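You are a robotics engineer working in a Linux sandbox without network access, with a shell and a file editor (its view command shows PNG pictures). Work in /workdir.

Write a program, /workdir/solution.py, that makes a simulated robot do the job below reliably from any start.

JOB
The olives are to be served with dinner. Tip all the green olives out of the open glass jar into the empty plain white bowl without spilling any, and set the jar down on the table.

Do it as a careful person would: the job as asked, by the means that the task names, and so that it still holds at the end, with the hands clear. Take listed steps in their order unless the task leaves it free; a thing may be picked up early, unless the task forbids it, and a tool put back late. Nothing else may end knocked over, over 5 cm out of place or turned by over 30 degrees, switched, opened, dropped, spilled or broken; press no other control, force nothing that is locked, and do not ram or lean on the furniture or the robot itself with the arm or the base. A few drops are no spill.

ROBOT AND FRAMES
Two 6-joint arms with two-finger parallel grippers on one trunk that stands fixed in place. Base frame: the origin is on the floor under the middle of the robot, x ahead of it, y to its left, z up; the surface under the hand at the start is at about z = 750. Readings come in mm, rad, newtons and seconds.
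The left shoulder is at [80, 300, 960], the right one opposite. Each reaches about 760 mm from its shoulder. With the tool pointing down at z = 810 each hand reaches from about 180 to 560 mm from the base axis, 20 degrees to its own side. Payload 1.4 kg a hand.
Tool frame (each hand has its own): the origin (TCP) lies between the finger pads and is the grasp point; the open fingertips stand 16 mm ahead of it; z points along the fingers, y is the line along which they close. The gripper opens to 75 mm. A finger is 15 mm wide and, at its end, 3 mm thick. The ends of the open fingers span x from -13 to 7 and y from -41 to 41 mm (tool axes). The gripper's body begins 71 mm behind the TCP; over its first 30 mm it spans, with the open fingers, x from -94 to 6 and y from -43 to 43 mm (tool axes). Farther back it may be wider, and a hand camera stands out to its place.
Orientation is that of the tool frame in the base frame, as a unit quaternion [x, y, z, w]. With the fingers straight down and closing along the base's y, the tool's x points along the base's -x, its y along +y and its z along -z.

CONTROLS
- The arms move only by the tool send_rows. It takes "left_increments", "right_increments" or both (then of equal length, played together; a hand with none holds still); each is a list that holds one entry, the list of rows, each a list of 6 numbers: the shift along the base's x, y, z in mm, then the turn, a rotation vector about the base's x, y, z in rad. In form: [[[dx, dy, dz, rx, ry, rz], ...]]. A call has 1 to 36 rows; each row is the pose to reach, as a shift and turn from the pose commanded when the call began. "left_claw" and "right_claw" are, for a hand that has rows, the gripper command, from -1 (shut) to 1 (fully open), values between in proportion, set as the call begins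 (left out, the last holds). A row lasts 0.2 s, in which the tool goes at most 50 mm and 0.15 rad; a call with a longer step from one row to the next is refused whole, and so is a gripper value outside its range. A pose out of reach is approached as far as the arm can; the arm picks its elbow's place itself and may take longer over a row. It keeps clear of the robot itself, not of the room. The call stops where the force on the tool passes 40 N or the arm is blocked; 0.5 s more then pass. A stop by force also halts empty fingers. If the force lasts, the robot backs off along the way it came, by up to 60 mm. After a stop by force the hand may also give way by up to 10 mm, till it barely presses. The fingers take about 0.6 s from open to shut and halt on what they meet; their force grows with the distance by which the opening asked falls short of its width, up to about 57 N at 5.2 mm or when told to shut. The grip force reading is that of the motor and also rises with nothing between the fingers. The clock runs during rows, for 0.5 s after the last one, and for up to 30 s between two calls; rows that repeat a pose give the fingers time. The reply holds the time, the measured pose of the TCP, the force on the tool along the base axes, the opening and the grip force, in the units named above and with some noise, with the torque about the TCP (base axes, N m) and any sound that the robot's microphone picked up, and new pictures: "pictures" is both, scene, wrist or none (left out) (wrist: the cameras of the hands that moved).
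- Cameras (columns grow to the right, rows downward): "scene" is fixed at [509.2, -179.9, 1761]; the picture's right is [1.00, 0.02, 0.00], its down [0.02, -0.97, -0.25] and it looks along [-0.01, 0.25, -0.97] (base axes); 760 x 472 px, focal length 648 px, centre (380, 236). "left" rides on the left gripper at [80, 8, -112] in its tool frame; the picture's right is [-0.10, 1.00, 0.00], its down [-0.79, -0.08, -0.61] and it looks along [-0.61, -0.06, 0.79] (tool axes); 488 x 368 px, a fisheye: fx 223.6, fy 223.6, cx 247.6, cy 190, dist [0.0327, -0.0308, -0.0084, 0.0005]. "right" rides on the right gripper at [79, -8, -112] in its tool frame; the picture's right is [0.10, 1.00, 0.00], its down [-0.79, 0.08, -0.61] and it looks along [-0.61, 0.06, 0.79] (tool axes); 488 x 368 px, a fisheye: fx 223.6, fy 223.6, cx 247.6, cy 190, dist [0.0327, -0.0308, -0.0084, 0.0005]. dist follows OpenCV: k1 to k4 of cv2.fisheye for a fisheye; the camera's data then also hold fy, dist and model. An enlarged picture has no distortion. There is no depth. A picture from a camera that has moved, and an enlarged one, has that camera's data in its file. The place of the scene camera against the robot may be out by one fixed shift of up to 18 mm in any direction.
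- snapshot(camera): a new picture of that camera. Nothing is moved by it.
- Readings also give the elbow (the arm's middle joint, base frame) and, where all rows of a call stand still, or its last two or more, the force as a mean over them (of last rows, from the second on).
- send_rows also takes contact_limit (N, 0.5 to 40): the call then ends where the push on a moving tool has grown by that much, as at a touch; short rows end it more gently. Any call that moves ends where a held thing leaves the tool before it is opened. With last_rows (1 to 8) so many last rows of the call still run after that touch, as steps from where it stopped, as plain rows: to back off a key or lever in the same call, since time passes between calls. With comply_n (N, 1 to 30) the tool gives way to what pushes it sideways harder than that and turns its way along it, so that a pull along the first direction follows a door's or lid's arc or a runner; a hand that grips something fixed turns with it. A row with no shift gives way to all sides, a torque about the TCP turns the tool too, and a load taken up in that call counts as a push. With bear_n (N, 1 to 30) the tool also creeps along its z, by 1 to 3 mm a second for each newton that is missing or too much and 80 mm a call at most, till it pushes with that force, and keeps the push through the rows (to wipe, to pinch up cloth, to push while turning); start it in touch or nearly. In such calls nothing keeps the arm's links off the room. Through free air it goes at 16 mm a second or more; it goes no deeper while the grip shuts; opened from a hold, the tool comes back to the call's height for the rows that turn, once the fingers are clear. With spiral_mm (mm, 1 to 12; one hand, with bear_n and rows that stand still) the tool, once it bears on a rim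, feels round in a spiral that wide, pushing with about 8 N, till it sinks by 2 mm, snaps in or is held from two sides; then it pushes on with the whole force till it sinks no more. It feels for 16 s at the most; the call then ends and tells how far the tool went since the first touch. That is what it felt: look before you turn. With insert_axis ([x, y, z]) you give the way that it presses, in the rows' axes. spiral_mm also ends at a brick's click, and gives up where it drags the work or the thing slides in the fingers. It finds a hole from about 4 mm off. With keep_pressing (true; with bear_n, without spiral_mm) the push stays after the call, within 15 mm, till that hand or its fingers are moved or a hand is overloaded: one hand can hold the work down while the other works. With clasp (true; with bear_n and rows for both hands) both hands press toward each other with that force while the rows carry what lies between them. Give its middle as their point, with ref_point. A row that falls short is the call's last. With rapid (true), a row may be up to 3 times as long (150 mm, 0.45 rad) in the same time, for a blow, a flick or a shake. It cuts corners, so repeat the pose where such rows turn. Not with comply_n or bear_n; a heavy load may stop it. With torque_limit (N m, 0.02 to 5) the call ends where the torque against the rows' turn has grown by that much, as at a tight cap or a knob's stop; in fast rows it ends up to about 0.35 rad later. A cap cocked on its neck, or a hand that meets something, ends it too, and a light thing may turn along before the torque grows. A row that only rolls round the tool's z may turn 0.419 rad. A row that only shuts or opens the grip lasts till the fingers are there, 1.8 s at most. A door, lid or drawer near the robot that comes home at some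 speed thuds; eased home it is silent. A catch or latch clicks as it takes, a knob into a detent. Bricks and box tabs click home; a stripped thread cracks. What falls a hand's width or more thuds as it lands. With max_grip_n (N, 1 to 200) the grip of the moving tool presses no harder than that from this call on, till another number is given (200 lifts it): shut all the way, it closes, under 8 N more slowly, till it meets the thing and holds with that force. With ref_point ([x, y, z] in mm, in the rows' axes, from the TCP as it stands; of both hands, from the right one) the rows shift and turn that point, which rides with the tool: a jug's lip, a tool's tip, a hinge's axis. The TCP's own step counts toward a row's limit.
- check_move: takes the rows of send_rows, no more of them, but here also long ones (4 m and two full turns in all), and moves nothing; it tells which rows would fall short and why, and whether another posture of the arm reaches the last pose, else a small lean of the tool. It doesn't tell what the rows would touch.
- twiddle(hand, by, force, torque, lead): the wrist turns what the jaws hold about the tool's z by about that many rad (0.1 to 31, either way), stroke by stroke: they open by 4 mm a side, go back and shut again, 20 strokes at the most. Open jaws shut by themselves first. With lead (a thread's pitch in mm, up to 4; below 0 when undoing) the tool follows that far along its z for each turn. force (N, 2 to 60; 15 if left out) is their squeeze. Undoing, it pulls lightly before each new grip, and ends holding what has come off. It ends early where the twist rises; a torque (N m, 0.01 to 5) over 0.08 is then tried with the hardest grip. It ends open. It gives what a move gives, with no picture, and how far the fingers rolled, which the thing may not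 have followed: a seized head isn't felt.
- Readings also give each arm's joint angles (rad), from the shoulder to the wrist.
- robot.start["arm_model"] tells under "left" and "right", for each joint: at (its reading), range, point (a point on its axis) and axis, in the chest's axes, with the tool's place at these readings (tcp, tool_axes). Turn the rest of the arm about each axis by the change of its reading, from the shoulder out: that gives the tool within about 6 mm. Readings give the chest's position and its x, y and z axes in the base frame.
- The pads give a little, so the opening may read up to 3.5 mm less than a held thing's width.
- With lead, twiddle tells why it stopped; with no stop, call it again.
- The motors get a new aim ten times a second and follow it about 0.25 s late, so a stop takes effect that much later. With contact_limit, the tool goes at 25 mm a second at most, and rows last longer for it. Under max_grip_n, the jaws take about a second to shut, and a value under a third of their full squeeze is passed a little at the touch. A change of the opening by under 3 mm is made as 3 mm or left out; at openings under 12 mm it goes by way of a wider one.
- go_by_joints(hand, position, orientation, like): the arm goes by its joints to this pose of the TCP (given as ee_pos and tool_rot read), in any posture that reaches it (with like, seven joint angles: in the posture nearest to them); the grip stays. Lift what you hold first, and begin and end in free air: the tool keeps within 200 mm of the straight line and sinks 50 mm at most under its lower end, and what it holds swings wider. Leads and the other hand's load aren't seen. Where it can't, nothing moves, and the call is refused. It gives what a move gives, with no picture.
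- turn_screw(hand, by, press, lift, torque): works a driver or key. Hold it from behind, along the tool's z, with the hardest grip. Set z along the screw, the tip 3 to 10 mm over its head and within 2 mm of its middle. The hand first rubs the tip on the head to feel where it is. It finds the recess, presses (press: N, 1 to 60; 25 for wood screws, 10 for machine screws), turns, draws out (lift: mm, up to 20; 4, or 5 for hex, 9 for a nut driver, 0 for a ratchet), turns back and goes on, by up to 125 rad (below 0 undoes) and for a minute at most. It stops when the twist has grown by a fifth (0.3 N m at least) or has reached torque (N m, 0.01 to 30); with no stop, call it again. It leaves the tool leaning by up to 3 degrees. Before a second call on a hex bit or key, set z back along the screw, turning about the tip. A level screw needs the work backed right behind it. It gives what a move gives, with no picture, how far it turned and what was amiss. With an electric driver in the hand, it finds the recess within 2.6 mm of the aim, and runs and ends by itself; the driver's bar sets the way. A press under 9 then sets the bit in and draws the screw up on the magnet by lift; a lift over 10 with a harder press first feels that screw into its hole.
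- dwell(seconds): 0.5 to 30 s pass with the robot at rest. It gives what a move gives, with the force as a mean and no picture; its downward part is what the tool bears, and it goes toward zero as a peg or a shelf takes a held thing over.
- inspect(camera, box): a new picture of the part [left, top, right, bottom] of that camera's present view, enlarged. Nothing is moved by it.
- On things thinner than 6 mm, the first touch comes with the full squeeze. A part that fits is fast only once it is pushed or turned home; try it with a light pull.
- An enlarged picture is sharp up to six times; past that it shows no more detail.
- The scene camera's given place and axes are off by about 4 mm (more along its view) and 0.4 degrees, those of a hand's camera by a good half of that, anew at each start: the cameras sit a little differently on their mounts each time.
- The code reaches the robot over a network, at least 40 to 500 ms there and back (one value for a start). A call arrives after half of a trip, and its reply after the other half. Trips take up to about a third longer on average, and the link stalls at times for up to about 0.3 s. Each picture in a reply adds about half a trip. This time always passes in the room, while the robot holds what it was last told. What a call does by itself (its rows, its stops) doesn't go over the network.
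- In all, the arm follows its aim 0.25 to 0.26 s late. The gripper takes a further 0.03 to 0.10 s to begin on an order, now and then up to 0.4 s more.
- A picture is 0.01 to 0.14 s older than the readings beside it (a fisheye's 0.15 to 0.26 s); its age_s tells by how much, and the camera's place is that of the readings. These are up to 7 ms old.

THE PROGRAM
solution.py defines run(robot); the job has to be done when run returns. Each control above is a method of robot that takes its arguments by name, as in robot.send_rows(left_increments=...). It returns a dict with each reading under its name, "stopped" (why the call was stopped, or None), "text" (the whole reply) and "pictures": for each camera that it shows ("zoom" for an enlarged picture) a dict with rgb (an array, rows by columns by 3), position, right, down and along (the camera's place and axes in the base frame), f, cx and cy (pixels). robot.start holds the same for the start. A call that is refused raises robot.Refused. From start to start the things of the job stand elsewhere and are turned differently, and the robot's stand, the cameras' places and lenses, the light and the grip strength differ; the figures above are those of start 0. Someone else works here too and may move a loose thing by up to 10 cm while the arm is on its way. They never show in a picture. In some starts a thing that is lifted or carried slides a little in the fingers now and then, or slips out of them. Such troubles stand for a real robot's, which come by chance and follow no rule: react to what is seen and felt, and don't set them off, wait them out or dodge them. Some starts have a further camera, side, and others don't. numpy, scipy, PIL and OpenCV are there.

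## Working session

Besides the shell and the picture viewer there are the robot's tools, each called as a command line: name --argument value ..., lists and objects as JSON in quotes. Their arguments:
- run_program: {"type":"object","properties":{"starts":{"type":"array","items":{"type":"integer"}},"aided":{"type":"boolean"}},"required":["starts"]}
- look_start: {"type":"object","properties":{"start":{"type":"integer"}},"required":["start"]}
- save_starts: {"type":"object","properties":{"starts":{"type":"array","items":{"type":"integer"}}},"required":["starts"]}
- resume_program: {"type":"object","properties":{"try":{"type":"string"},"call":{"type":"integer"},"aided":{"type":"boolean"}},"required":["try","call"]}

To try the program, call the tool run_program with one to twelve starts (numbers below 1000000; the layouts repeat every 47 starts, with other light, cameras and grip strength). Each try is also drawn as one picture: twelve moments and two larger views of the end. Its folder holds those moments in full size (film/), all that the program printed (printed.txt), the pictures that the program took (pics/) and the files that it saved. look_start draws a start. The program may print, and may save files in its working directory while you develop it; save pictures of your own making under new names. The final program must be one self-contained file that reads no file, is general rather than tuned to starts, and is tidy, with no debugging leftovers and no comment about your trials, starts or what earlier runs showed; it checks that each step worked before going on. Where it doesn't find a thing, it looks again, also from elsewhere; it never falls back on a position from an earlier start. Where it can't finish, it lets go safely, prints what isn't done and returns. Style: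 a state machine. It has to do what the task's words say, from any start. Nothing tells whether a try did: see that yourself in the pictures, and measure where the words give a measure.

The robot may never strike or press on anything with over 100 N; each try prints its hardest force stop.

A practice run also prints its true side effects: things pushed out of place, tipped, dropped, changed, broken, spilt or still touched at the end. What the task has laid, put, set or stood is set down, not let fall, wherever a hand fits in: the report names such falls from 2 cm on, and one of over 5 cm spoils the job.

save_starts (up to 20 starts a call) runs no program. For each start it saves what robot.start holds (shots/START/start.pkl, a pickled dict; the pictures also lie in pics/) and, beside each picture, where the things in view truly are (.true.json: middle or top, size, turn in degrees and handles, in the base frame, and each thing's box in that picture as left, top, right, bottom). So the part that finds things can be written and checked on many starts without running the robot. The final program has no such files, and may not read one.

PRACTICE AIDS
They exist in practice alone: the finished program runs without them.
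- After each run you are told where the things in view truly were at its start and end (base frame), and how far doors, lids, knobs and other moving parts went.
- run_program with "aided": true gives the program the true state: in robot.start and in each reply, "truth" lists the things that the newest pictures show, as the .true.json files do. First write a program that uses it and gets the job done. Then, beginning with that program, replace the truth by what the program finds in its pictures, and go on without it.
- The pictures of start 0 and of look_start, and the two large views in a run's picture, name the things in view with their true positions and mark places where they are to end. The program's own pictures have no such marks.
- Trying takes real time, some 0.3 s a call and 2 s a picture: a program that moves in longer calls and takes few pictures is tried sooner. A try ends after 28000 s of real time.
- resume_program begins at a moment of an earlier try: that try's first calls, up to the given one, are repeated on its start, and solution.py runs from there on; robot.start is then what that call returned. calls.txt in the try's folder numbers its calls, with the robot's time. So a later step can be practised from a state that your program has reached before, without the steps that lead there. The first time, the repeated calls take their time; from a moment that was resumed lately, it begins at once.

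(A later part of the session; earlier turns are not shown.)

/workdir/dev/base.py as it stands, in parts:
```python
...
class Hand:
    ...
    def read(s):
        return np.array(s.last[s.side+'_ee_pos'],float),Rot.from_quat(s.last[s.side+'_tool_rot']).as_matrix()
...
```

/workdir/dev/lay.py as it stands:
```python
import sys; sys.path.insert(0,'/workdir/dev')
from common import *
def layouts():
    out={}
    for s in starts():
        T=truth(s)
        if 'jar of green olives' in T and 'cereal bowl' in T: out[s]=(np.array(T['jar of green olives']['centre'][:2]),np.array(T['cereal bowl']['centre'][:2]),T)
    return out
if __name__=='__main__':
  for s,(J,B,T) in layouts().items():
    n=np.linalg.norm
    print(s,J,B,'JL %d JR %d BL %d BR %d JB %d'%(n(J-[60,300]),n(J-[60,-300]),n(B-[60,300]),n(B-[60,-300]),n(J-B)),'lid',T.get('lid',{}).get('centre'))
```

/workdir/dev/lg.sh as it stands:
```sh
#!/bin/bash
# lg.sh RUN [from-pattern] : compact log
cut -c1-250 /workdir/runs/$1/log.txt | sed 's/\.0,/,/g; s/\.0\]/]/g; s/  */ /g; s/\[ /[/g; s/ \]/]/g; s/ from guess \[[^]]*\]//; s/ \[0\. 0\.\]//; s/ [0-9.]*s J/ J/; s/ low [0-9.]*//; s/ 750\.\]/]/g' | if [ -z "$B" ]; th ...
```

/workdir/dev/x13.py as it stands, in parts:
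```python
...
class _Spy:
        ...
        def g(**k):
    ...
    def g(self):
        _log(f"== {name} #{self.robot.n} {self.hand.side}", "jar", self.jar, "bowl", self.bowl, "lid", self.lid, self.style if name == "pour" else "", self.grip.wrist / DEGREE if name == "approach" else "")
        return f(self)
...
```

```bash
cd /workdir; sed -i 's/path=h.path(\(.*\),\.037\])+/path=[q for q,_ in h.path(\1,.037],0.)]+/' dev/p5.py; python3 dev/p5.py | cut -c1-170 | tail -50
```

```text
0 appr r l [30.] [448.  28.] len 292 bowl 180 lid 244 h 22 True True | w -68 0 pen 2 rows 30 4 sag 0.164 0.147 tilt 162 q4 -68 clr 35 21 x 740
1 appr r l [30.] [488. -20.] len 224 bowl 206 lid 220 h 22 True True | w -58 0 pen 11 rows 30 4 sag 0.186 0.169 tilt 162 q4 -62 clr 35 20 x 807
2 sigh l l [84.] | w -78 0 pen 0 rows 31 4 sag 0.141 0.123 tilt 162 q4 -68 clr 35 23 x 614
3 sigh l l [84.] | w -68 0 pen 2 rows 31 4 sag 0.166 0.149 tilt 162 q4 -65 clr 36 21 x 669
4 appr r l [30.] [504. -28.] len 172 bowl 177 lid 294 h 22 True True | w -78 0 pen 0 rows 31 4 sag 0.141 0.123 tilt 162 q4 -67 clr 35 23 x 752
5 appr r l [25.] [488.   4.] len 255 bowl 177 lid 253 h 22 True True | w -78 0 pen 0 rows 31 4 sag 0.138 0.121 tilt 162 q4 -71 clr 35 23 x 722
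6 appr r l [30.] [504. -12.] len 112 bowl 268 lid 232 h 22 True True | w -78 0 pen 0 rows 31 4 sag 0.146 0.128 tilt 162 q4 -60 clr 35 23 x 799
7 appr r l [30.] [496.  -4.] len 181 bowl 179 lid 308 h 22 True True | w -78 0 pen 0 rows 31 4 sag 0.138 0.120 tilt 162 q4 -72 clr 35 23 x 721
8 sigh l l [84.] | w -78 0 pen 0 rows 31 4 sag 0.146 0.128 tilt 162 q4 -60 clr 35 23 x 706
9 appr r l [30.] [448.  60.] len 200 bowl 178 lid 260 h 22 True True | w -78 0 pen 0 rows 31 4 sag 0.135 0.117 tilt 162 q4 -76 clr 35 23 x 667
10 appr l l [30.] [576. 164.] len 126 bowl 241 lid 138 h 22 True True | w -78 0 pen 1 rows 31 4 sag 0.146 0.128 tilt 162 q4 -59 clr 35 23 x 692
11 sigh l l [84.] | w -68 0 pen 2 rows 31 4 sag 0.166 0.148 tilt 162 q4 -66 clr 35 21 x 696
12 appr r l [30.] [448.  60.] len 238 bowl 182 lid 243 h 22 True True | w -78 0 pen 0 rows 31 4 sag 0.138 0.120 tilt 162 q4 -72 clr 35 23 x 688
13 appr r l [30.] [472.  36.] len 122 bowl 177 lid 181 h 22 True True | w -80 20 pen 1 rows 31 4 sag 0.130 0.110 tilt 162 q4 -62 clr 35 25 x 650
14 appr r l [30.] [448.  20.] len 97 bowl 196 lid 251 h 22 True True | w -80 20 pen 1 rows 31 4 sag 0.129 0.109 tilt 162 q4 -63 clr 35 25 x 658
15 appr r l [30.] [456.  28.] len 175 bowl 177 lid 196 h 22 True True | w -80 20 pen 1 rows 31 4 sag 0.132 0.112 tilt 162 q4 -59 clr 35 25 x 667
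16 appr r l [30.] [448.  68.] len 53 bowl 246 lid 189 h 22 True True | w -78 0 pen 0 rows 31 4 sag 0.138 0.120 tilt 162 q4 -72 clr 35 23 x 715
17 appr r l [30.] [480. -20.] len 269 bowl 176 lid 327 h 22 True True | w -78 0 pen 0 rows 31 4 sag 0.145 0.127 tilt 162 q4 -62 clr 35 23 x 766
18 appr l l [30.] [560. 124.] len 36 bowl 252 lid 139 h 22 True True | w -78 0 pen 0 rows 31 4 sag 0.139 0.121 tilt 162 q4 -70 clr 35 23 x 659
19 appr r l [30.] [472. -12.] len 287 bowl 214 lid 225 h 22 True True | w -58 0 pen 7 rows 30 4 sag 0.184 0.167 tilt 162 q4 -65 clr 35 20 x 794
20 appr r l [30.] [456.  12.] len 262 bowl 180 lid 302 h 22 True True | w -78 0 pen 0 rows 31 4 sag 0.144 0.126 tilt 162 q4 -63 clr 35 23 x 744
21 appr r l [30.] [448.  12.] len 308 bowl 189 lid 305 h 22 True True | w -58 0 pen 7 rows 30 4 sag 0.185 0.168 tilt 162 q4 -63 clr 35 20 x 754
22 appr r l [30.] [448.  60.] len 270 bowl 183 lid 215 h 22 True True | w -78 0 pen 0 rows 31 4 sag 0.134 0.116 tilt 162 q4 -77 clr 35 23 x 663
23 appr r l [30.] [480.  12.] len 62 bowl 178 lid 238 h 22 True True | w -78 0 pen 0 rows 31 4 sag 0.133 0.115 tilt 162 q4 -78 clr 35 23 x 682
24 appr r l [15.] [488. -36.] len 319 bowl 179 lid 307 h 22 True True | w -78 0 pen 0 rows 31 4 sag 0.144 0.126 tilt 162 q4 -63 clr 35 23 x 768
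25 appr r l [30.] [448.  60.] len 145 bowl 182 lid 284 h 22 True True | w -68 0 pen 2 rows 30 4 sag 0.164 0.147 tilt 162 q4 -68 clr 35 21 x 730
26 appr r l [30.] [512. -28.] len 96 bowl 256 lid 231 h 22 True True | w -78 0 pen 0 rows 31 4 sag 0.136 0.118 tilt 162 q4 -74 clr 35 23 x 733
27 appr l l [30.] [560. 140.] len 137 bowl 143 lid 110 h 22 True True | w -68 0 pen 4 rows 30 4 sag 0.167 0.149 tilt 162 q4 -64 clr 23 21 x 759
28 appr r l [30.] [448.  12.] len 199 bowl 180 lid 258 h 22 True True | w -68 0 pen 4 rows 30 4 sag 0.167 0.149 tilt 162 q4 -64 clr 35 21 x 755
29 appr r l [30.] [448.  68.] len 172 bowl 173 lid 208 h 22 True True | w -78 0 pen 0 rows 31 4 sag 0.134 0.116 tilt 162 q4 -77 clr 35 23 x 654
30 sigh r r [84.] | w -78 0 pen 0 rows 31 4 sag 0.143 0.125 tilt 162 q4 -65 clr 35 23 x 762
31 appr l l [30.] [576. 164.] len 141 bowl 184 lid 138 h 22 True True | w -78 0 pen 0 rows 31 4 sag 0.145 0.127 tilt 162 q4 -61 clr 35 23 x 705
32 appr r l [25.] [456.   4.] len 232 bowl 176 lid 217 h 22 True True | w -78 0 pen 0 rows 31 4 sag 0.135 0.117 tilt 162 q4 -75 clr 35 23 x 695
33 appr l l [30.] [568. 132.] len 103 bowl 183 lid 136 h 22 True True | w -78 0 pen 0 rows 31 4 sag 0.135 0.117 tilt 162 q4 -76 clr 35 23 x 671
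34 appr r l [20.] [504.  -4.] len 258 bowl 177 lid 258 h 22 True True | w -80 20 pen 1 rows 31 4 sag 0.127 0.107 tilt 162 q4 -66 clr 35 25 x 644
35 appr r l [30.] [496. -12.] len 123 bowl 198 lid 281 h 22 True True | w -78 0 pen 0 rows 31 4 sag 0.135 0.117 tilt 162 q4 -76 clr 35 23 x 711
36 sigh l l [84.] | w -78 0 pen 0 rows 31 4 sag 0.137 0.119 tilt 162 q4 -73 clr 35 23 x 568
37 appr r l [30.] [488.  20.] len 128 bowl 252 lid 190 h 22 True True | w -80 20 pen 1 rows 31 4 sag 0.131 0.111 tilt 162 q4 -60 clr 35 25 x 693
38 appr l l [15.] [552. 108.] len 194 bowl 216 lid 142 h 22 True True | w -68 0 pen 2 rows 30 4 sag 0.163 0.146 tilt 162 q4 -70 clr 35 21 x 670
39 appr r l [30.] [512. -20.] len 163 bowl 177 lid 236 h 22 True True | w -80 20 pen 1 rows 31 4 sag 0.130 0.111 tilt 162 q4 -61 clr 35 25 x 681
40 appr r l [30.] [464.   4.] len 266 bowl 177 lid 281 h 22 True True | w -68 0 pen 2 rows 30 4 sag 0.163 0.146 tilt 162 q4 -70 clr 35 21 x 751
41 appr r l [25.] [488.   4.] len 309 bowl 244 lid 270 h 22 True True | w -68 0 pen 2 rows 30 4 sag 0.164 0.147 tilt 162 q4 -68 clr 35 21 x 796
42 appr r l [20.] [464.  44.] len 278 bowl 178 lid 178 h 22 True True | w -80 20 pen 1 rows 31 4 sag 0.129 0.110 tilt 162 q4 -62 clr 35 25 x 644
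43 sigh r r [84.] | w -78 0 pen 0 rows 31 4 sag 0.136 0.118 tilt 162 q4 -75 clr 35 23 x 725
44 appr r l [25.] [456.   4.] len 262 bowl 178 lid 243 h 22 True True | w -78 0 pen 0 rows 31 4 sag 0.136 0.118 tilt 162 q4 -74 clr 35 23 x 701
45 appr r l [30.] [448.  28.] len 151 bowl 324 lid 311 h 22 True True | w 15 0 pen 35 rows 33 5 sag 0.214 0.216 tilt 162 q4 -42 clr 35 21 x 811
46 appr r l [30.] [480.  12.] len 117 bowl 220 lid 248 h 22 True True | w -78 0 pen 0 rows 31 4 sag 0.144 0.126 tilt 162 q4 -63 clr 35 23 x 767
```

run_program --starts '[28,29,31,32,33,35,37,39,40,41,42,45]' --aided true

```text
start 28: the program ran to its end; ended at 141 s after 62 calls; force stops 0; side effects: none; picture: runs/048_start28/film.png
truly, at the start (base frame, mm): jar of green olives middle [615.0, 122.0, 816.0], turned 91.0 degrees; cereal bowl middle [617.0, -50.0, 784.0], turned -117.0 degrees; lid middle [550.0, 250.0, 757.0], turned -90.0 degrees; dinner fork middle [705.0, -383.0, 772.0], turned 19.0 degrees; piece of stuffing middle [763.0, -320.0, 769.0], turned -51.0 degrees; piece of stuffing middle [784.0, -327.0, 768.0], turned -90.0 degrees
truly, at the end (base frame, mm): jar of green olives middle [452.0, 6.0, 816.0], turned 78.0 degrees; cereal bowl middle [617.0, -50.0, 784.0], turned -117.0 degrees; lid middle [550.0, 250.0, 757.0], turned -90.0 degrees
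truly, parts that move: tongs arm turns from 0 (shut) to 44 (open) degrees: -0 at the start, -0 to -0 on the way, -0 at the end
Done: the olives are in the bowl and the jar stands on the table.

start 29: the program ran to its end; ended at 230 s after 106 calls; force stops 0; side effects: none; picture: runs/048_start29/film.png
truly, at the start (base frame, mm): jar of green olives middle [613.0, 119.0, 816.0], turned -123.0 degrees; cereal bowl middle [508.0, -95.0, 784.0], turned 145.0 degrees; lid middle [550.0, 250.0, 757.0], turned -90.0 degrees; dinner fork middle [705.0, -383.0, 772.0], turned 19.0 degrees; piece of stuffing middle [763.0, -320.0, 769.0], turned -51.0 degrees; piece of stuffing middle [784.0, -327.0, 768.0], turned -90.0 degrees
truly, at the end (base frame, mm): jar of green olives middle [453.0, 67.0, 816.0], turned -131.0 degrees; cereal bowl middle [508.0, -95.0, 784.0], turned 145.0 degrees; lid middle [550.0, 250.0, 757.0], turned -90.0 degrees
truly, parts that move: tongs arm turns from 0 (shut) to 44 (open) degrees: -0 at the start, -0 to -0 on the way, -0 at the end
The jar has slid in the fingers; taking it anew.
Done: the olives are in the bowl and the jar stands on the table.

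start 31: the program ran to its end; ended at 177 s after 81 calls; force stops 0; side effects: none; picture: runs/048_start31/film.png
truly, at the start (base frame, mm): jar of green olives middle [717.0, 176.0, 816.0], turned -167.0 degrees; cereal bowl middle [535.0, -16.0, 784.0], turned -105.0 degrees; lid middle [550.0, 300.0, 757.0], turned -90.0 degrees; dinner fork middle [705.0, -333.0, 772.0], turned 19.0 degrees; piece of stuffing middle [763.0, -270.0, 769.0], turned -51.0 degrees; piece of stuffing middle [784.0, -277.0, 768.0], turned -90.0 degrees
truly, at the end (base frame, mm): jar of green olives middle [574.0, 165.0, 816.0], turned -157.0 degrees; cereal bowl middle [535.0, -16.0, 784.0], turned -105.0 degrees; lid middle [550.0, 300.0, 757.0], turned -90.0 degrees
truly, parts that move: tongs arm turns from 0 (shut) to 44 (open) degrees: -0 at the start, -0 to -0 on the way, -0 at the end; burger sauce bottle flip lid turns from 0 (shut) to 150 (open) degrees: -0 at the start, -0 to -0 on the way, -0 at the end
Done: the olives are in the bowl and the jar stands on the table.

start 32: the program ran to its end; ended at 185 s after 83 calls; force stops 0; side effects: none; picture: runs/048_start32/film.png
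truly, at the start (base frame, mm): jar of green olives middle [688.0, 0.0, 816.0], turned 104.0 degrees; cereal bowl middle [539.0, -152.0, 784.0], turned 98.0 degrees; lid middle [550.0, 200.0, 757.0], turned -90.0 degrees; dinner fork middle [705.0, -433.0, 772.0], turned 19.0 degrees; piece of stuffing middle [763.0, -370.0, 769.0], turned -51.0 degrees; piece of stuffing middle [784.0, -377.0, 768.0], turned -90.0 degrees
truly, at the end (base frame, mm): jar of green olives middle [481.0, 15.0, 816.0], turned 104.0 degrees; cereal bowl middle [539.0, -152.0, 784.0], turned 98.0 degrees; lid middle [550.0, 200.0, 757.0], turned -90.0 degrees; dinner fork middle [705.0, -433.0, 772.0], turned 19.0 degrees
truly, parts that move: tongs arm turns from 0 (shut) to 44 (open) degrees: -0 at the start, -0 to -0 on the way, -0 at the end
Done: the olives are in the bowl and the jar stands on the table.

start 33: the program ran to its end; ended at 157 s after 70 calls; force stops 0; side effects: none; picture: runs/048_start33/film.png
truly, at the start (base frame, mm): jar of green olives middle [669.0, 153.0, 816.0], turned -41.0 degrees; cereal bowl middle [452.0, -10.0, 784.0], turned 89.0 degrees; lid middle [500.0, 250.0, 757.0], turned -90.0 degrees; dinner fork middle [655.0, -383.0, 772.0], turned 19.0 degrees; piece of stuffing middle [713.0, -320.0, 769.0], turned -51.0 degrees; piece of stuffing middle [734.0, -327.0, 768.0], turned -90.0 degrees; place mat middle [781.0, -326.0, 752.0], turned -90.0 degrees; dinner plate middle [790.0, -334.0, 765.0], turned -90.0 degrees; stuffed squash middle [803.0, -289.0, 783.0]
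truly, at the end (base frame, mm): jar of green olives middle [559.0, 121.0, 816.0], turned -42.0 degrees; cereal bowl middle [452.0, -10.0, 784.0], turned 89.0 degrees; lid middle [500.0, 250.0, 757.0], turned -90.0 degrees; dinner fork middle [655.0, -383.0, 772.0], turned 19.0 degrees
truly, parts that move: tongs arm turns from 0 (shut) to 44 (open) degrees: -0 at the start, -0 to -0 on the way, -0 at the end; burger sauce bottle flip lid turns from 0 (shut) to 150 (open) degrees: -0 at the start, -0 to -0 on the way, -0 at the end
Done: the olives are in the bowl and the jar stands on the table.

start 35: the program ran to its end; ended at 385 s after 173 calls; force stops 0; side effects: none; picture: runs/048_start35/film.png
truly, at the start (base frame, mm): jar of green olives middle [599.0, 56.0, 816.0], turned -39.0 degrees; cereal bowl middle [550.0, -203.0, 784.0], turned -17.0 degrees; lid middle [600.0, 250.0, 757.0], turned -90.0 degrees; dinner fork middle [755.0, -383.0, 772.0], turned 19.0 degrees; piece of stuffing middle [813.0, -320.0, 769.0], turned -51.0 degrees
truly, at the end (base frame, mm): jar of green olives middle [505.0, 3.0, 816.0], turned -48.0 degrees; cereal bowl middle [550.0, -203.0, 784.0], turned -17.0 degrees; lid middle [600.0, 250.0, 757.0], turned -90.0 degrees
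truly, parts that move: tongs arm turns from 0 (shut) to 44 (open) degrees: -0 at the start, -0 to -0 on the way, -0 at the end
Trouble in 'grasp': the fingers closed on nothing
Trouble in 'recover': stopped in row 14 (left hand): the held thing left the tool; the commanded pose is now the measured one
Trouble in 'grasp': the fingers closed on nothing
Trouble in 'recover': stopped in row 16 (left hand): the held thing left the tool; the commanded pose is now the measured one
Trouble in 'lift': stopped in row 11 (right hand): the held thing left the tool; the commanded pose is now the measured one
Done: the olives are in the bowl and the jar stands on the table.

start 37: the program ran to its end; ended at 228 s after 95 calls; force stops 0; side effects: none; picture: runs/048_start37/film.png
truly, at the start (base frame, mm): jar of green olives middle [591.0, 96.0, 816.0], turned 91.0 degrees; cereal bowl middle [529.0, -229.0, 784.0], turned -154.0 degrees; lid middle [550.0, 200.0, 757.0], turned -90.0 degrees; dinner fork middle [705.0, -433.0, 772.0], turned 19.0 degrees; piece of stuffing middle [763.0, -370.0, 769.0], turned -51.0 degrees; piece of stuffing middle [784.0, -377.0, 768.0], turned -90.0 degrees
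truly, at the end (base frame, mm): jar of green olives middle [463.0, 0.0, 816.0], turned 74.0 degrees; cereal bowl middle [529.0, -229.0, 784.0], turned -154.0 degrees; lid middle [550.0, 200.0, 757.0], turned -90.0 degrees; dinner fork middle [705.0, -433.0, 772.0], turned 19.0 degrees
truly, parts that move: tongs arm turns from 0 (shut) to 44 (open) degrees: -0 at the start, -0 to -0 on the way, -0 at the end; burger sauce bottle flip lid turns from 0 (shut) to 150 (open) degrees: -0 at the start, -0 to -0 on the way, -0 at the end
Trouble in 'lift': stopped in row 11 (right hand): the held thing left the tool; the commanded pose is now the measured one
Done: the olives are in the bowl and the jar stands on the table.

start 39: the program ran to its end; ended at 173 s after 71 calls; force stops 0; side effects: none; picture: runs/048_start39/film.png
truly, at the start (base frame, mm): jar of green olives middle [665.0, 37.0, 816.0], turned -164.0 degrees; cereal bowl middle [519.0, -197.0, 784.0], turned -91.0 degrees; lid middle [600.0, 200.0, 757.0], turned -90.0 degrees; dinner fork middle [755.0, -433.0, 772.0], turned 19.0 degrees; piece of stuffing middle [813.0, -370.0, 769.0], turned -51.0 degrees
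truly, at the end (base frame, mm): jar of green olives middle [516.0, -15.0, 816.0], turned -169.0 degrees; cereal bowl middle [519.0, -197.0, 784.0], turned -91.0 degrees
truly, parts that move: tongs arm turns from 0 (shut) to 44 (open) degrees: -0 at the start, -0 to -0 on the way, -0 at the end
Done: the olives are in the bowl and the jar stands on the table.

start 40: the program ran to its end; ended at 177 s after 68 calls; force stops 0; side effects: none; picture: runs/048_start40/film.png
truly, at the start (base frame, mm): jar of green olives middle [707.0, 114.0, 816.0], turned 60.0 degrees; cereal bowl middle [608.0, -100.0, 784.0], turned 15.0 degrees; lid middle [600.0, 250.0, 757.0], turned -90.0 degrees; dinner fork middle [755.0, -383.0, 772.0], turned 19.0 degrees; piece of stuffing middle [813.0, -320.0, 769.0], turned -51.0 degrees
truly, at the end (base frame, mm): jar of green olives middle [474.0, 10.0, 816.0], turned 41.0 degrees; cereal bowl middle [608.0, -100.0, 784.0], turned 15.0 degrees; lid middle [600.0, 250.0, 757.0], turned -90.0 degrees
truly, parts that move: tongs arm turns from 0 (shut) to 44 (open) degrees: -0 at the start, -0 to -0 on the way, -0 at the end; burger sauce bottle flip lid turns from 0 (shut) to 150 (open) degrees: -0 at the start, -0 to -0 on the way, -0 at the end
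Done: the olives are in the bowl and the jar stands on the table.

start 41: the program ran to its end; ended at 217 s after 99 calls; force stops 0; side effects: none; picture: runs/048_start41/film.png
truly, at the start (base frame, mm): jar of green olives middle [741.0, 183.0, 816.0], turned -77.0 degrees; cereal bowl middle [641.0, -187.0, 784.0], turned 31.0 degrees; lid middle [600.0, 250.0, 757.0], turned -90.0 degrees; dinner fork middle [755.0, -383.0, 772.0], turned 19.0 degrees; piece of stuffing middle [813.0, -320.0, 769.0], turned -51.0 degrees
truly, at the end (base frame, mm): jar of green olives middle [469.0, -7.0, 816.0], turned -107.0 degrees; cereal bowl middle [641.0, -187.0, 784.0], turned 31.0 degrees; lid middle [600.0, 250.0, 757.0], turned -90.0 degrees
truly, parts that move: burger sauce bottle flip lid turns from 0 (shut) to 150 (open) degrees: -0 at the start, -0 to -0 on the way, -0 at the end; tongs arm turns from 0 (shut) to 44 (open) degrees: -0 at the start, -0 to -0 on the way, -0 at the end
Trouble in 'fetch': stopped in row 20 (left hand): the held thing left the tool; the commanded pose is now the measured one
Done: the olives are in the bowl and the jar stands on the table.

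start 42: the program ran to its end; ended at 151 s after 70 calls; force stops 0; side effects: none; picture: runs/048_start42/film.png
truly, at the start (base frame, mm): jar of green olives middle [740.0, 84.0, 816.0], turned 61.0 degrees; cereal bowl middle [491.0, -132.0, 784.0], turned -30.0 degrees; lid middle [550.0, 200.0, 757.0], turned -90.0 degrees; dinner fork middle [705.0, -433.0, 772.0], turned 19.0 degrees; piece of stuffing middle [763.0, -370.0, 769.0], turned -51.0 degrees; piece of stuffing middle [784.0, -377.0, 768.0], turned -90.0 degrees
truly, at the end (base frame, mm): jar of green olives middle [476.0, 46.0, 816.0], turned 46.0 degrees; cereal bowl middle [491.0, -132.0, 784.0], turned -30.0 degrees; dinner fork middle [705.0, -433.0, 772.0], turned 19.0 degrees; lid middle [550.0, 200.0, 757.0], turned -90.0 degrees
truly, parts that move: tongs arm turns from 0 (shut) to 44 (open) degrees: -0 at the start, -0 to -0 on the way, -0 at the end; burger sauce bottle flip lid turns from 0 (shut) to 150 (open) degrees: -0 at the start, -0 to -0 on the way, -0 at the end
Done: the olives are in the bowl and the jar stands on the table.

start 45: the program ran to its end; ended at 197 s after 76 calls; force stops 0; side effects: none; picture: runs/048_start45/film.png
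truly, at the start (base frame, mm): jar of green olives middle [564.0, 126.0, 816.0], turned -6.0 degrees; cereal bowl middle [769.0, -18.0, 784.0], turned -108.0 degrees; lid middle [600.0, 300.0, 757.0], turned -90.0 degrees; dinner fork middle [755.0, -333.0, 772.0], turned 19.0 degrees; piece of stuffing middle [813.0, -270.0, 769.0], turned -51.0 degrees
truly, at the end (base frame, mm): jar of green olives middle [442.0, 15.0, 816.0], turned -13.0 degrees; cereal bowl middle [769.0, -18.0, 784.0], turned -108.0 degrees; lid middle [600.0, 300.0, 757.0], turned -90.0 degrees
truly, parts that move: tongs arm turns from 0 (shut) to 44 (open) degrees: -0 at the start, -0 to -0 on the way, -0 at the end
Done: the olives are in the bowl and the jar stands on the table.
```

```bash
cd /workdir; dev/lg.sh 048_start35 '== approach' | grep -v "find_" | cut -c1-200 | head -75
```

```text
== approach #9 left jar [606. 56.] bowl [552. -206.] lid [596. 252.] [30. 0. 0.]
 #10 move t 17.3 n 24 [540.2 83. 929.3] err [0.1 -2.4 -0.3] wr [29.9 -0.5 0.3] sag 0.014 W 0.0 gap 75.0 J[599, 56, 816] tilt 0
 #11 fit_jar q 0.54 [605.9 58.1 863.9] [4.4 -0.9] off [30.4 5.1 107.4] lean [0.5 4.4 -0.9] J[599, 56, 816] tilt 0
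== descend #13 left jar [606. 56.] bowl [552. -206.] lid [602. 252.] 
 #14 move t 23.6 n 14 [611.7 57.1 880.] err [-0.3 1.8 -0.9] wr [34.4 0.4 -1.2] sag 0.014 W 0.0 gap 75.0 J[599, 56, 816] tilt 0
 #15 fit_jar q 0.38 [604.6 63.2 872.6] [-1.5 0.9] off [19.7 3. 10.8] lean [-0.3 -6.1 0.5] J[599, 56, 816] tilt 0
 #16 move t 27.0 n 6 [611.9 59.5 868.3] err [-0.2 -0.4 0.9] wr [28.2 -0.4 -0.] sag 0.003 W 0.0 gap 75.0 J[599, 56, 816] tilt 0
 #17 fit_jar q 0.47 [607.2 62.1 869.3] [2.2 -0.1] off [10.2 0.4 8.8] lean [0.3 3.8 -0.5] J[599, 56, 816] tilt 0
 #18 move t 30.4 n 6 [613.2 59.5 853.9] err [-0.6 0.5 -0.7] wr [32.2 0.3 -0.8] sag 0.017 W 0.0 gap 75.0 J[599, 56, 816] tilt 0
== grasp #18 left jar [606. 56.] bowl [552. -206.] lid [602. 252.] 
 #19 fit_jar q 0.48 [605.6 61. 869.9] [1.1 -0.3] off [-0.9 -1.8 -0.9] lean [-0.2 -0.9 0.3] J[599, 56, 816] tilt 0
 #20 fingers -1 70.5 54.3 [613.4 58.9 854.6] J[599, 56, 816] tilt 0
== recover #20 left jar [606. 56.] bowl [552. -206.] lid [602. 252.] 
 MOVED jar of green olives [599, 56, 816] [585, 72, 816] in send_rows 21 37.7
 #21 move t 37.7 n 17 [612.3 61.8 1012.] err [-1.1 2.8 2.] wr [31.8 0.4 -1.] sag 0.002 W 0.0 gap 0.0 J[585, 72, 816] tilt 0
== recover #21 left jar [606. 56.] bowl [552. -206.] lid [602. 252.] 
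 #22 move t 39.4 n 5 [612.4 61.3 1010.7] err [-0.2 -0.2 0.7] wr [31.7 0.4 -1.] sag 0.002 W 0.0 gap 0.0 J[585, 72, 816] tilt 0
 #23 fingers 1 75.0 0.1 [611.8 60.7 1007.8] J[585, 72, 816] tilt 0
 #24 move t 46.8 n 23 [338.3 495.4 1007.7] err [3.1 2.8 -2.3] wr [89.4 -0.3 0.4] sag 0.007 W 0.0 gap 75.0 J[585, 72, 816] tilt 0
== survey #26 left jar [606. 56.] bowl [552. -206.] lid [602. 252.] 
== plan #29 left jar [592. 72.] bowl [550. -206.] lid [596. 252.] 
== approach #29 left jar [592. 72.] bowl [550. -206.] lid [596. 252.] [30. 0. 0.]
 #30 move t 55.3 n 23 [525.8 100.5 929.1] err [0.1 0.1 -0.5] wr [30.3 0.3 -0.4] sag 0.008 W 0.0 gap 75.0 J[585, 72, 816] tilt 0
 #31 fit_jar q 0.39 [581.9 78.6 873.2] [-3.3 2.8] off [26.5 1.8 94.1] lean [0.5 -4.3 -0.9] J[585, 72, 816] tilt 0
== descend #33 left jar [592. 72.] bowl [550. -206.] lid [602. 252.] 
 #34 move t 61.4 n 12 [589.2 74.5 890.4] err [-0.8 -0.5 -1.] wr [26.2 -0.2 -1.5] sag 0.014 W 0.0 gap 75.0 J[585, 72, 816] tilt 0
 #35 fit_jar q 0.44 [596.4 77.2 868.4] [4.2 -0.1] off [25.7 5.8 28.7] lean [0.1 7.7 -0.1] J[585, 72, 816] tilt 0
 #36 move t 65.4 n 8 [602.5 74.5 862.2] err [-0.1 0.2 -0.3] wr [33.9 0.5 -1.9] sag 0.016 W 0.0 gap 75.0 J[585, 72, 816] tilt 0
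 #37 fit_jar q 0.47 [592.1 77.7 870.4] [1.5 -0.1] off [7.9 -1. 0.5] lean [-0.4 -2.6 0.7] J[585, 72, 816] tilt 0
 #38 move t 68.7 n 5 [597.5 74.6 853.6] err [-1.5 -0.1 -2.1] wr [31.8 0. -0.8] sag 0.023 W 0.0 gap 75.0 J[585, 72, 816] tilt 0
== grasp #38 left jar [592. 72.] bowl [550. -206.] lid [602. 252.] 
 #39 fit_jar q 0.46 [592. 76.1 870.1] [1. 0.] off [-2.4 -0.9 0.5] lean [-0.2 -0.9 0.3] J[585, 72, 816] tilt 0
 #40 move t 71.7 n 5 [598.1 73.2 855.] err [-0.5 0. 0.] wr [31.4 -0.1 -0.7] sag 0.026 W 0.0 gap 75.0 J[585, 72, 816] tilt 0
 #41 fit_jar q 0.46 [594.6 74.6 870.6] [2.7 -0.6] off [-2.8 -0.2 2.7] lean [-0.1 1.3 0.1] J[585, 72, 816] tilt 0
 #42 move t 74.8 n 5 [600.4 72.3 857.7] err [0.6 0.4 0.9] wr [30.3 -0.2 -0.5] sag 0.020 W 0.0 gap 75.0 J[585, 72, 816] tilt 0
 #43 fit_jar q 0.47 [591.6 75.9 869.8] [1.6 0.2] off [3. -0.2 -0.3] lean [0.1 0.9 -0.2] J[585, 72, 816] tilt 0
 #44 move t 78.3 n 5 [597.8 72.6 855.3] err [-0.7 0.4 -0.8] wr [31. -0.2 -0.3] sag 0.006 W 0.0 gap 75.0 J[585, 72, 816] tilt 0
 #45 fit_jar q 0.45 [593.2 74.1 870.1] [2.6 -0.7] off [-1.6 -0.5 2.2] lean [0. 1.5 -0.] J[585, 72, 816] tilt 0
 #46 fingers -1 70.0 53.8 [597.7 72.3 855.5] J[585, 72, 816] tilt 0
== recover #46 left jar [592. 72.] bowl [550. -206.] lid [602. 252.] 
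 MOVED jar of green olives [585, 72, 816] [563, 86, 816] in send_rows 47 86.0
 #47 move t 86.0 n 17 [595. 73.5 1015.2] err [-2.1 1.6 5.2] wr [31.2 -0.1 -0.2] sag 0.000 W 0.0 gap 0.0 J[563, 86, 816] tilt 0
== recover #47 left jar [592. 72.] bowl [550. -206.] lid [602. 252.] 
 #48 move t 87.7 n 5 [595. 73.5 1007.6] err [0.1 0.2 -2.4] wr [31. 0. -0.2] sag 0.014 W 0.0 gap 0.0 J[563, 86, 816] tilt 0
 #49 fingers 1 74.7 0.0 [594.2 73.5 1005.9] J[563, 86, 816] tilt 0
 #50 move t 95.2 n 22 [336.8 497.7 1008.6] err [1.6 5.1 -1.4] wr [88.9 0.5 0.5] sag 0.003 W 0.0 gap 74.7 J[563, 86, 816] tilt 0
== survey #52 left jar [592. 72.] bowl [550. -206.] lid [602. 252.] 
== plan #55 left jar [568. 88.] bowl [550. -206.] lid [596. 252.] 
== approach #55 left jar [568. 88.] bowl [550. -206.] lid [596. 252.] [30. 0. 0.]
 #56 move t 103.5 n 22 [500.1 113.2 927.6] err [-1.3 -2.6 -2.] wr [30.2 -0.3 -0.4] sag 0.008 W 0.0 gap 74.7 J[563, 86, 816] tilt 0
 #57 fit_jar q 0.40 [563.8 91.6 870.5] [-0.6 1.3] off [24.2 5.4 100.7] lean [0.2 -1.3 -0.4] J[563, 86, 816] tilt 0
== descend #59 left jar [568. 88.] bowl [550. -206.] lid [600. 256.] 
 #60 move t 109.6 n 13 [569.7 88.4 888.] err [-1.5 0.1 -0.2] wr [29.2 0.3 -1.5] sag 0.012 W 0.0 gap 74.7 J[563, 86, 816] tilt 0
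 #61 fit_jar q 0.43 [567.7 93.2 870.2] [0.5 0.5] off [25.9 4. 19.4] lean [-0.3 1.2 0.4] J[563, 86, 816] tilt 0
 #62 move t 113.6 n 7 [574.3 90.3 864.4] err [-0.5 0.1 -0.3] wr [30.4 -0.2 -0.6] sag 0.006 W 0.0 gap 74.7 J[563, 86, 816] tilt 0
 #63 fit_jar q 0.48 [569.7 92.4 869.1] [1.8 0.] off [7.1 0.2 7.3] lean [0.1 1.3 -0.1] J[563, 86, 816] tilt 0
 #64 move t 116.8 n 5 [576.9 90.8 854.5] err [0.3 1.3 0.1] wr [31.8 0.3 -0.9] sag 0.014 W 0.0 gap 74.7 J[563, 86, 816] tilt 0
== grasp #64 left jar [568. 88.] bowl [550. -206.] lid [600. 256.] 
 #65 fit_jar q 0.45 [571.6 93. 869.6] [2.2 1.6] off [-1.2 -0. 1.2] lean [0.9 -0.3 -1.5] J[563, 86, 816] tilt 0
 #66 fingers -1 68.9 54.1 [577.4 89.8 855.2] J[563, 87, 817] tilt 0
== fetch #66 left jar [568. 88.] bowl [550. -206.] lid [600. 256.] 
 #67 move t 124.2 n 17 [488.5 22. 877.4] err [0.1 0.3 0.8] wr [31.8 -0.6 -1.3] sag 0.153 W 6.4 gap 67.1 J[473, 18, 834] tilt 4
== set_down #67 left jar [568. 88.] bowl [550. -206.] lid [600. 256.] 
 #68 move t 126.9 n 10 [493.6 20.2 860.1] err [5.2 -1.5 11.5] wr [29.7 0. -0.9] sag 0.116 W 4.8 gap 67.0 J[479, 17, 818] tilt 3
 #69 move t 129.5 n 9 [493. 20.1 859.1] err [-0.6 0.1 -1.] wr [29.9 0.1 -0.7] sag 0.012 W 0.0 gap 67.0 J[479, 17, 818] tilt 3
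== let_go #69 left jar [568. 88.] bowl [550. -206.] lid [600. 256.] 
 #70 fingers 1 75.0 0.0 [492.9 18.7 857.2] J[479, 13, 816] tilt 0
 #71 move t 133.9 n 10 [492.4 17.7 902.2] err [-0.8 -1.2 -0.5] wr [30.1 -0.3 -1.1] sag 0.017 W 0.0 gap 75.0 J[479, 13, 816] tilt 0
== withdraw #71 left jar [568. 88.] bowl [550. -206.] lid [600. 256.] 
 #72 move t 139.9 n 26 [336.4 497.1 1007.] err [1.2 4.5 -3.] wr [89.1 0.3 0.2] sag 0.010 W 0.0 gap 75.0 J[479, 13, 816] tilt 0
== survey #72 left jar [568. 88.] bowl [550. -206.] lid [600. 256.] 
== plan #75 left jar [482. 12.] bowl [550. -206.] lid [596. 252.] 
== sight_bowl #75 right jar [482. 12.] bowl [550. -206.] lid [596. 252.] 
 #76 fingers -1 0.0 36.7 [335.8 -493.3 1009.8] J[479, 13, 816] tilt 0
 #77 move t 149.9 n 29 [477.7 -172.6 983.7] err [-1.4 2.2 0.9] wr [0.8 -78.2 -103.2] sag 0.018 W 0.0 gap 0.0 J[479, 13, 816] tilt 0
```

```bash
cd /workdir; cat dev/g2.py; python3 dev/g2.py 048 | cut -c1-220
```

```text
import glob,re,sys
for d in sorted(sum((glob.glob(f'runs/{r}_start*') for r in sys.argv[1:]),[])):
    L=open(d+'/log.txt').read().splitlines()
    for i,l in enumerate(L):
        if l.startswith('== lift'):
            pre=[x for x in L[:i] if 'fit_mouth' in x][-1];g=L[i-1].split()
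            j=i+1
            while j<len(L) and not L[j].startswith('=='):j+=1
            seg=L[i:j];nxt=L[j].split()[1] if j<len(L) else 'END'
            sl=[re.search(r'SLIDE (\S+)',x).group(1) for x in seg if 'SLIDE' in x]
            mv=[x for x in seg if ' move ' in x][0]
            res=nxt
            if nxt=='pour':
                m=[x for x in L[j:] if ' move ' in x][0];gap=float(re.search(r'gap (\S+)',m).group(1));res='ok' if gap>50 else 'DROP IN SWEEP'
            print(d[5:].ljust(12),l.split()[3][0],re.sub(r'\s+',' ',re.search(r'off .*lean \[[^]]*\]',pre).group(0)).ljust(50),g[3],g[4],re.search(r'W \S+ gap \S+',mv).group(0),re.search(r'tilt \S+ low \S+',mv).group(0) if 'tilt' in mv else '',sl,res)
048_start28  r off [ 0.9 0.5 -0.3] lean [0.4 0.5 1.4]             63.0 53.4 W 6.9 gap 63.0 tilt 2 low 762.0 ['0.7'] ok
048_start29  r off [-0.9 -1.6 -0.8] lean [-0.1 -2.4 -0.5]         63.1 51.0 W 5.5 gap 63.1 tilt 0 low 772.0 ['5.2'] set_down
048_start29  r off [ 0.5 -0.4 -0. ] lean [-0. -0.4 -0.1]          63.3 54.1 W 6.4 gap 63.1 tilt 1 low 765.0 ['-0.2'] ok
048_start31  l off [-0.3 -0.1 -0. ] lean [ 0.8 -5.5 2.8]          63.3 49.2 W 6.2 gap 63.3 tilt 1 low 767.0 ['0.0'] ok
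048_start32  r off [-0.5 -0.8 -0.4] lean [-0. -1. -0.]            63.0 57.1 W 6.8 gap 63.0 tilt 1 low 763.0 ['0.5'] ok
048_start33  l off [-1.1 -0.4 -0.3] lean [0.2 3. 0.6]             62.9 51.9 W 5.7 gap 62.9 tilt 0 low 770.0 ['-0.0'] ok
048_start35  r off [0.1 2.5 0.7] lean [0.2 1.5 0.7]               62.9 53.8 W 0.0 gap 0.0 tilt 0 low 750.0 [] recover
048_start35  r off [-1.2 -1.3 1.6] lean [0.1 1.9 0.2]             63.0 53.8 W 5.7 gap 63.0 tilt 1 low 771.0 ['1.2'] ok
048_start37  r off [-0.9 -1.8 -0.6] lean [-0.3 -2.1 -1.2]         63.3 54.5 W 0.0 gap 0.0 tilt 0 low 750.0 [] recover
048_start37  r off [-0.8 0.7 -1. ] lean [-0.5 -0.9 -1.7]          63.3 54.9 W 6.0 gap 63.0 tilt 1 low 770.0 ['-0.5'] ok
048_start39  r off [ 0.5 -1. -1.4] lean [ 0.2 -0.2 0.8]           63.0 59.2 W 5.2 gap 63.0 tilt 1 low 775.0 ['0.0'] ok
048_start40  r off [ 0.6 -0.5 -0.9] lean [-0. -1.1 -0.1]          63.5 60.6 W 6.6 gap 63.5 tilt 1 low 764.0 ['0.2'] ok
048_start41  r off [-0.1 -1.9 1.3] lean [0.3 0.6 1.3]             63.1 55.0 W 5.3 gap 63.1 tilt 1 low 774.0 ['1.0'] ok
048_start42  r off [ 1.1 -1.1 -1.9] lean [ 0. -0.1 0.1]           63.1 51.1 W 6.7 gap 63.1 tilt 1 low 766.0 ['0.0'] ok
048_start45  r off [-0.1 -1. -1.3] lean [ 0.4 -0.7 1.5]           63.1 50.4 W 6.5 gap 63.1 tilt 0 low 766.0 ['-0.5'] ok
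```

```bash
cd /workdir; cat > dev/g3.py <<'E'
import glob,re,sys
for d in sorted(sum((glob.glob(f'runs/{r}_start*') for r in sys.argv[1:]),[])):
    L=open(d+'/log.txt').read().splitlines()
    for i,l in enumerate(L):
        if l.startswith('== fetch'):
            pre=[x for x in L[:i] if 'fit_jar' in x][-1];g=L[i-1].split()
            mv=[x for x in L[i:] if ' move ' in x][0]
            print(d[5:].ljust(12),re.search(r'q \S+',pre)[0],re.sub(r'\s+',' ',re.search(r'off \[[^]]*\]',pre).group(0)).ljust(24),g[3],re.search(r'gap \S+',mv).group(0),re.search(r'tilt \S+ low \S+',mv).group(0) if 'tilt' in mv else '')
E
python3 dev/g3.py 045 046 047 048 | sort -k1,1 | awk '{print}' 
```

```text
045_start1   q 0.42 off [-2. 0.7 -1.8]       63.8 gap 63.8 tilt 1 low 767.0
045_start1   q 0.45 off [-1.1 0.2 -0.3]      66.5 gap 0.0 tilt 0 low 750.0
045_start14  q 0.42 off [ 0.3 0.4 -2.9]      62.4 gap 62.0 tilt 1 low 767.0
045_start21  q 0.47 off [ 0.4 1.1 -3.3]      63.3 gap 63.3 tilt 4 low 768.0
045_start24  q 0.47 off [ 0.3 2.6 -2. ]      64.3 gap 64.1 tilt 1 low 761.0
045_start27  q 0.42 off [ 0.2 -2.5 -0.8]     63.6 gap 63.6 tilt 1 low 771.0
045_start38  q 0.40 off [-1.5 0. 4.5]        65.5 gap 0.0 tilt 0 low 750.0
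045_start38  q 0.44 off [-1.3 -0.1 1.1]      66.1 gap 0.0 tilt 0 low 750.0
045_start38  q 0.45 off [-1.5 -0.1 1.4]      64.4 gap 63.2 tilt 0 low 765.0
045_start4   q 0.40 off [-0.2 -2.1 -0.4]     62.9 gap 62.7 tilt 1 low 764.0
045_start45  q 0.46 off [-1.1 -1.2 -0.1]     62.7 gap 0.0 tilt 0 low 750.0
045_start45  q 0.46 off [-1.6 -1.3 1.2]      63.2 gap 62.2 tilt 1 low 761.0
046_start12  q 0.44 off [ 0.9 0.5 -2.4]      63.0 gap 62.6 tilt 1 low 769.0
046_start15  q 0.50 off [ 1.2 -2.7 -2.9]     63.8 gap 63.8 tilt 1 low 767.0
046_start17  q 0.46 off [-1. 1.3 0. ]        62.6 gap 61.9 tilt 2 low 764.0
046_start19  q 0.43 off [ 1.9 -0.3 -2.2]     63.0 gap 63.0 tilt 1 low 767.0
046_start20  q 0.43 off [ 0.9 -0.5 -1.5]     63.8 gap 63.3 tilt 3 low 766.0
046_start22  q 0.44 off [ 1.9 -2. -4.1]      63.6 gap 62.9 tilt 2 low 769.0
046_start23  q 0.45 off [ 0.1 -1.7 -0.1]     67.5 gap 63.8 tilt 1 low 764.0
046_start26  q 0.44 off [-0.4 0. 2.8]        63.8 gap 63.8 tilt 1 low 765.0
046_start6   q 0.47 off [ 0.4 -2.4 -0.3]     68.2 gap 0.0 tilt 0 low 750.0
046_start6   q 0.47 off [ 0.6 0.2 -2. ]      69.1 gap 64.2 tilt 1 low 764.0
046_start6   q 0.47 off [-1.9 -0.8 4.3]      66.2 gap 0.0 tilt 0 low 750.0
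046_start7   q 0.47 off [ 0. -1.9 -4.8]      63.8 gap 63.6 tilt 3 low 766.0
046_start9   q 0.44 off [ 0.4 2.5 -0.9]      63.0 gap 63.0 tilt 1 low 765.0
047_start1   q 0.43 off [ 1.7 -2.3 0.3]      63.6 gap 62.9 tilt 2 low 766.0
047_start24  q 0.45 off [-1.2 2. 2.7]        64.3 gap 64.2 tilt 1 low 766.0
048_start28  q 0.48 off [ 1.9 -0.4 -4.4]     62.5 gap 62.5 tilt 3 low 767.0
048_start29  q 0.43 off [-0.1 2.1 1.1]       62.7 gap 62.4 tilt 2 low 763.0
048_start31  q 0.46 off [ 1.3 0.2 -0.7]      64.0 gap 63.3 tilt 1 low 770.0
048_start32  q 0.43 off [ 0.8 -1. 1.4]       65.1 gap 63.4 tilt 1 low 769.0
048_start33  q 0.48 off [-0.7 0. -2.9]       63.9 gap 63.9 tilt 1 low 767.0
048_start35  q 0.45 off [-1.2 -0. 1.2]       68.9 gap 67.1 tilt 4 low 764.0
048_start37  q 0.48 off [-1.1 -1.6 -2.1]     63.0 gap 63.0 tilt 2 low 770.0
048_start39  q 0.45 off [ 0.1 -0.2 2.9]      63.5 gap 63.5 tilt 2 low 766.0
048_start40  q 0.47 off [ 1.4 -0.3 3.5]      63.5 gap 63.2 tilt 2 low 766.0
048_start41  q 0.41 off [-1.6 -0. 1.2]       66.5 gap 0.0 tilt 0 low 750.0
048_start41  q 0.49 off [-0.1 1.3 -2.6]      63.8 gap 62.7 tilt 3 low 761.0
048_start42  q 0.50 off [ 1.8 1.6 -4.7]      63.8 gap 62.6 tilt 1 low 770.0
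048_start45  q 0.45 off [-1.1 -1.8 0.5]      62.6 gap 62.6 tilt 1 low 763.0
```

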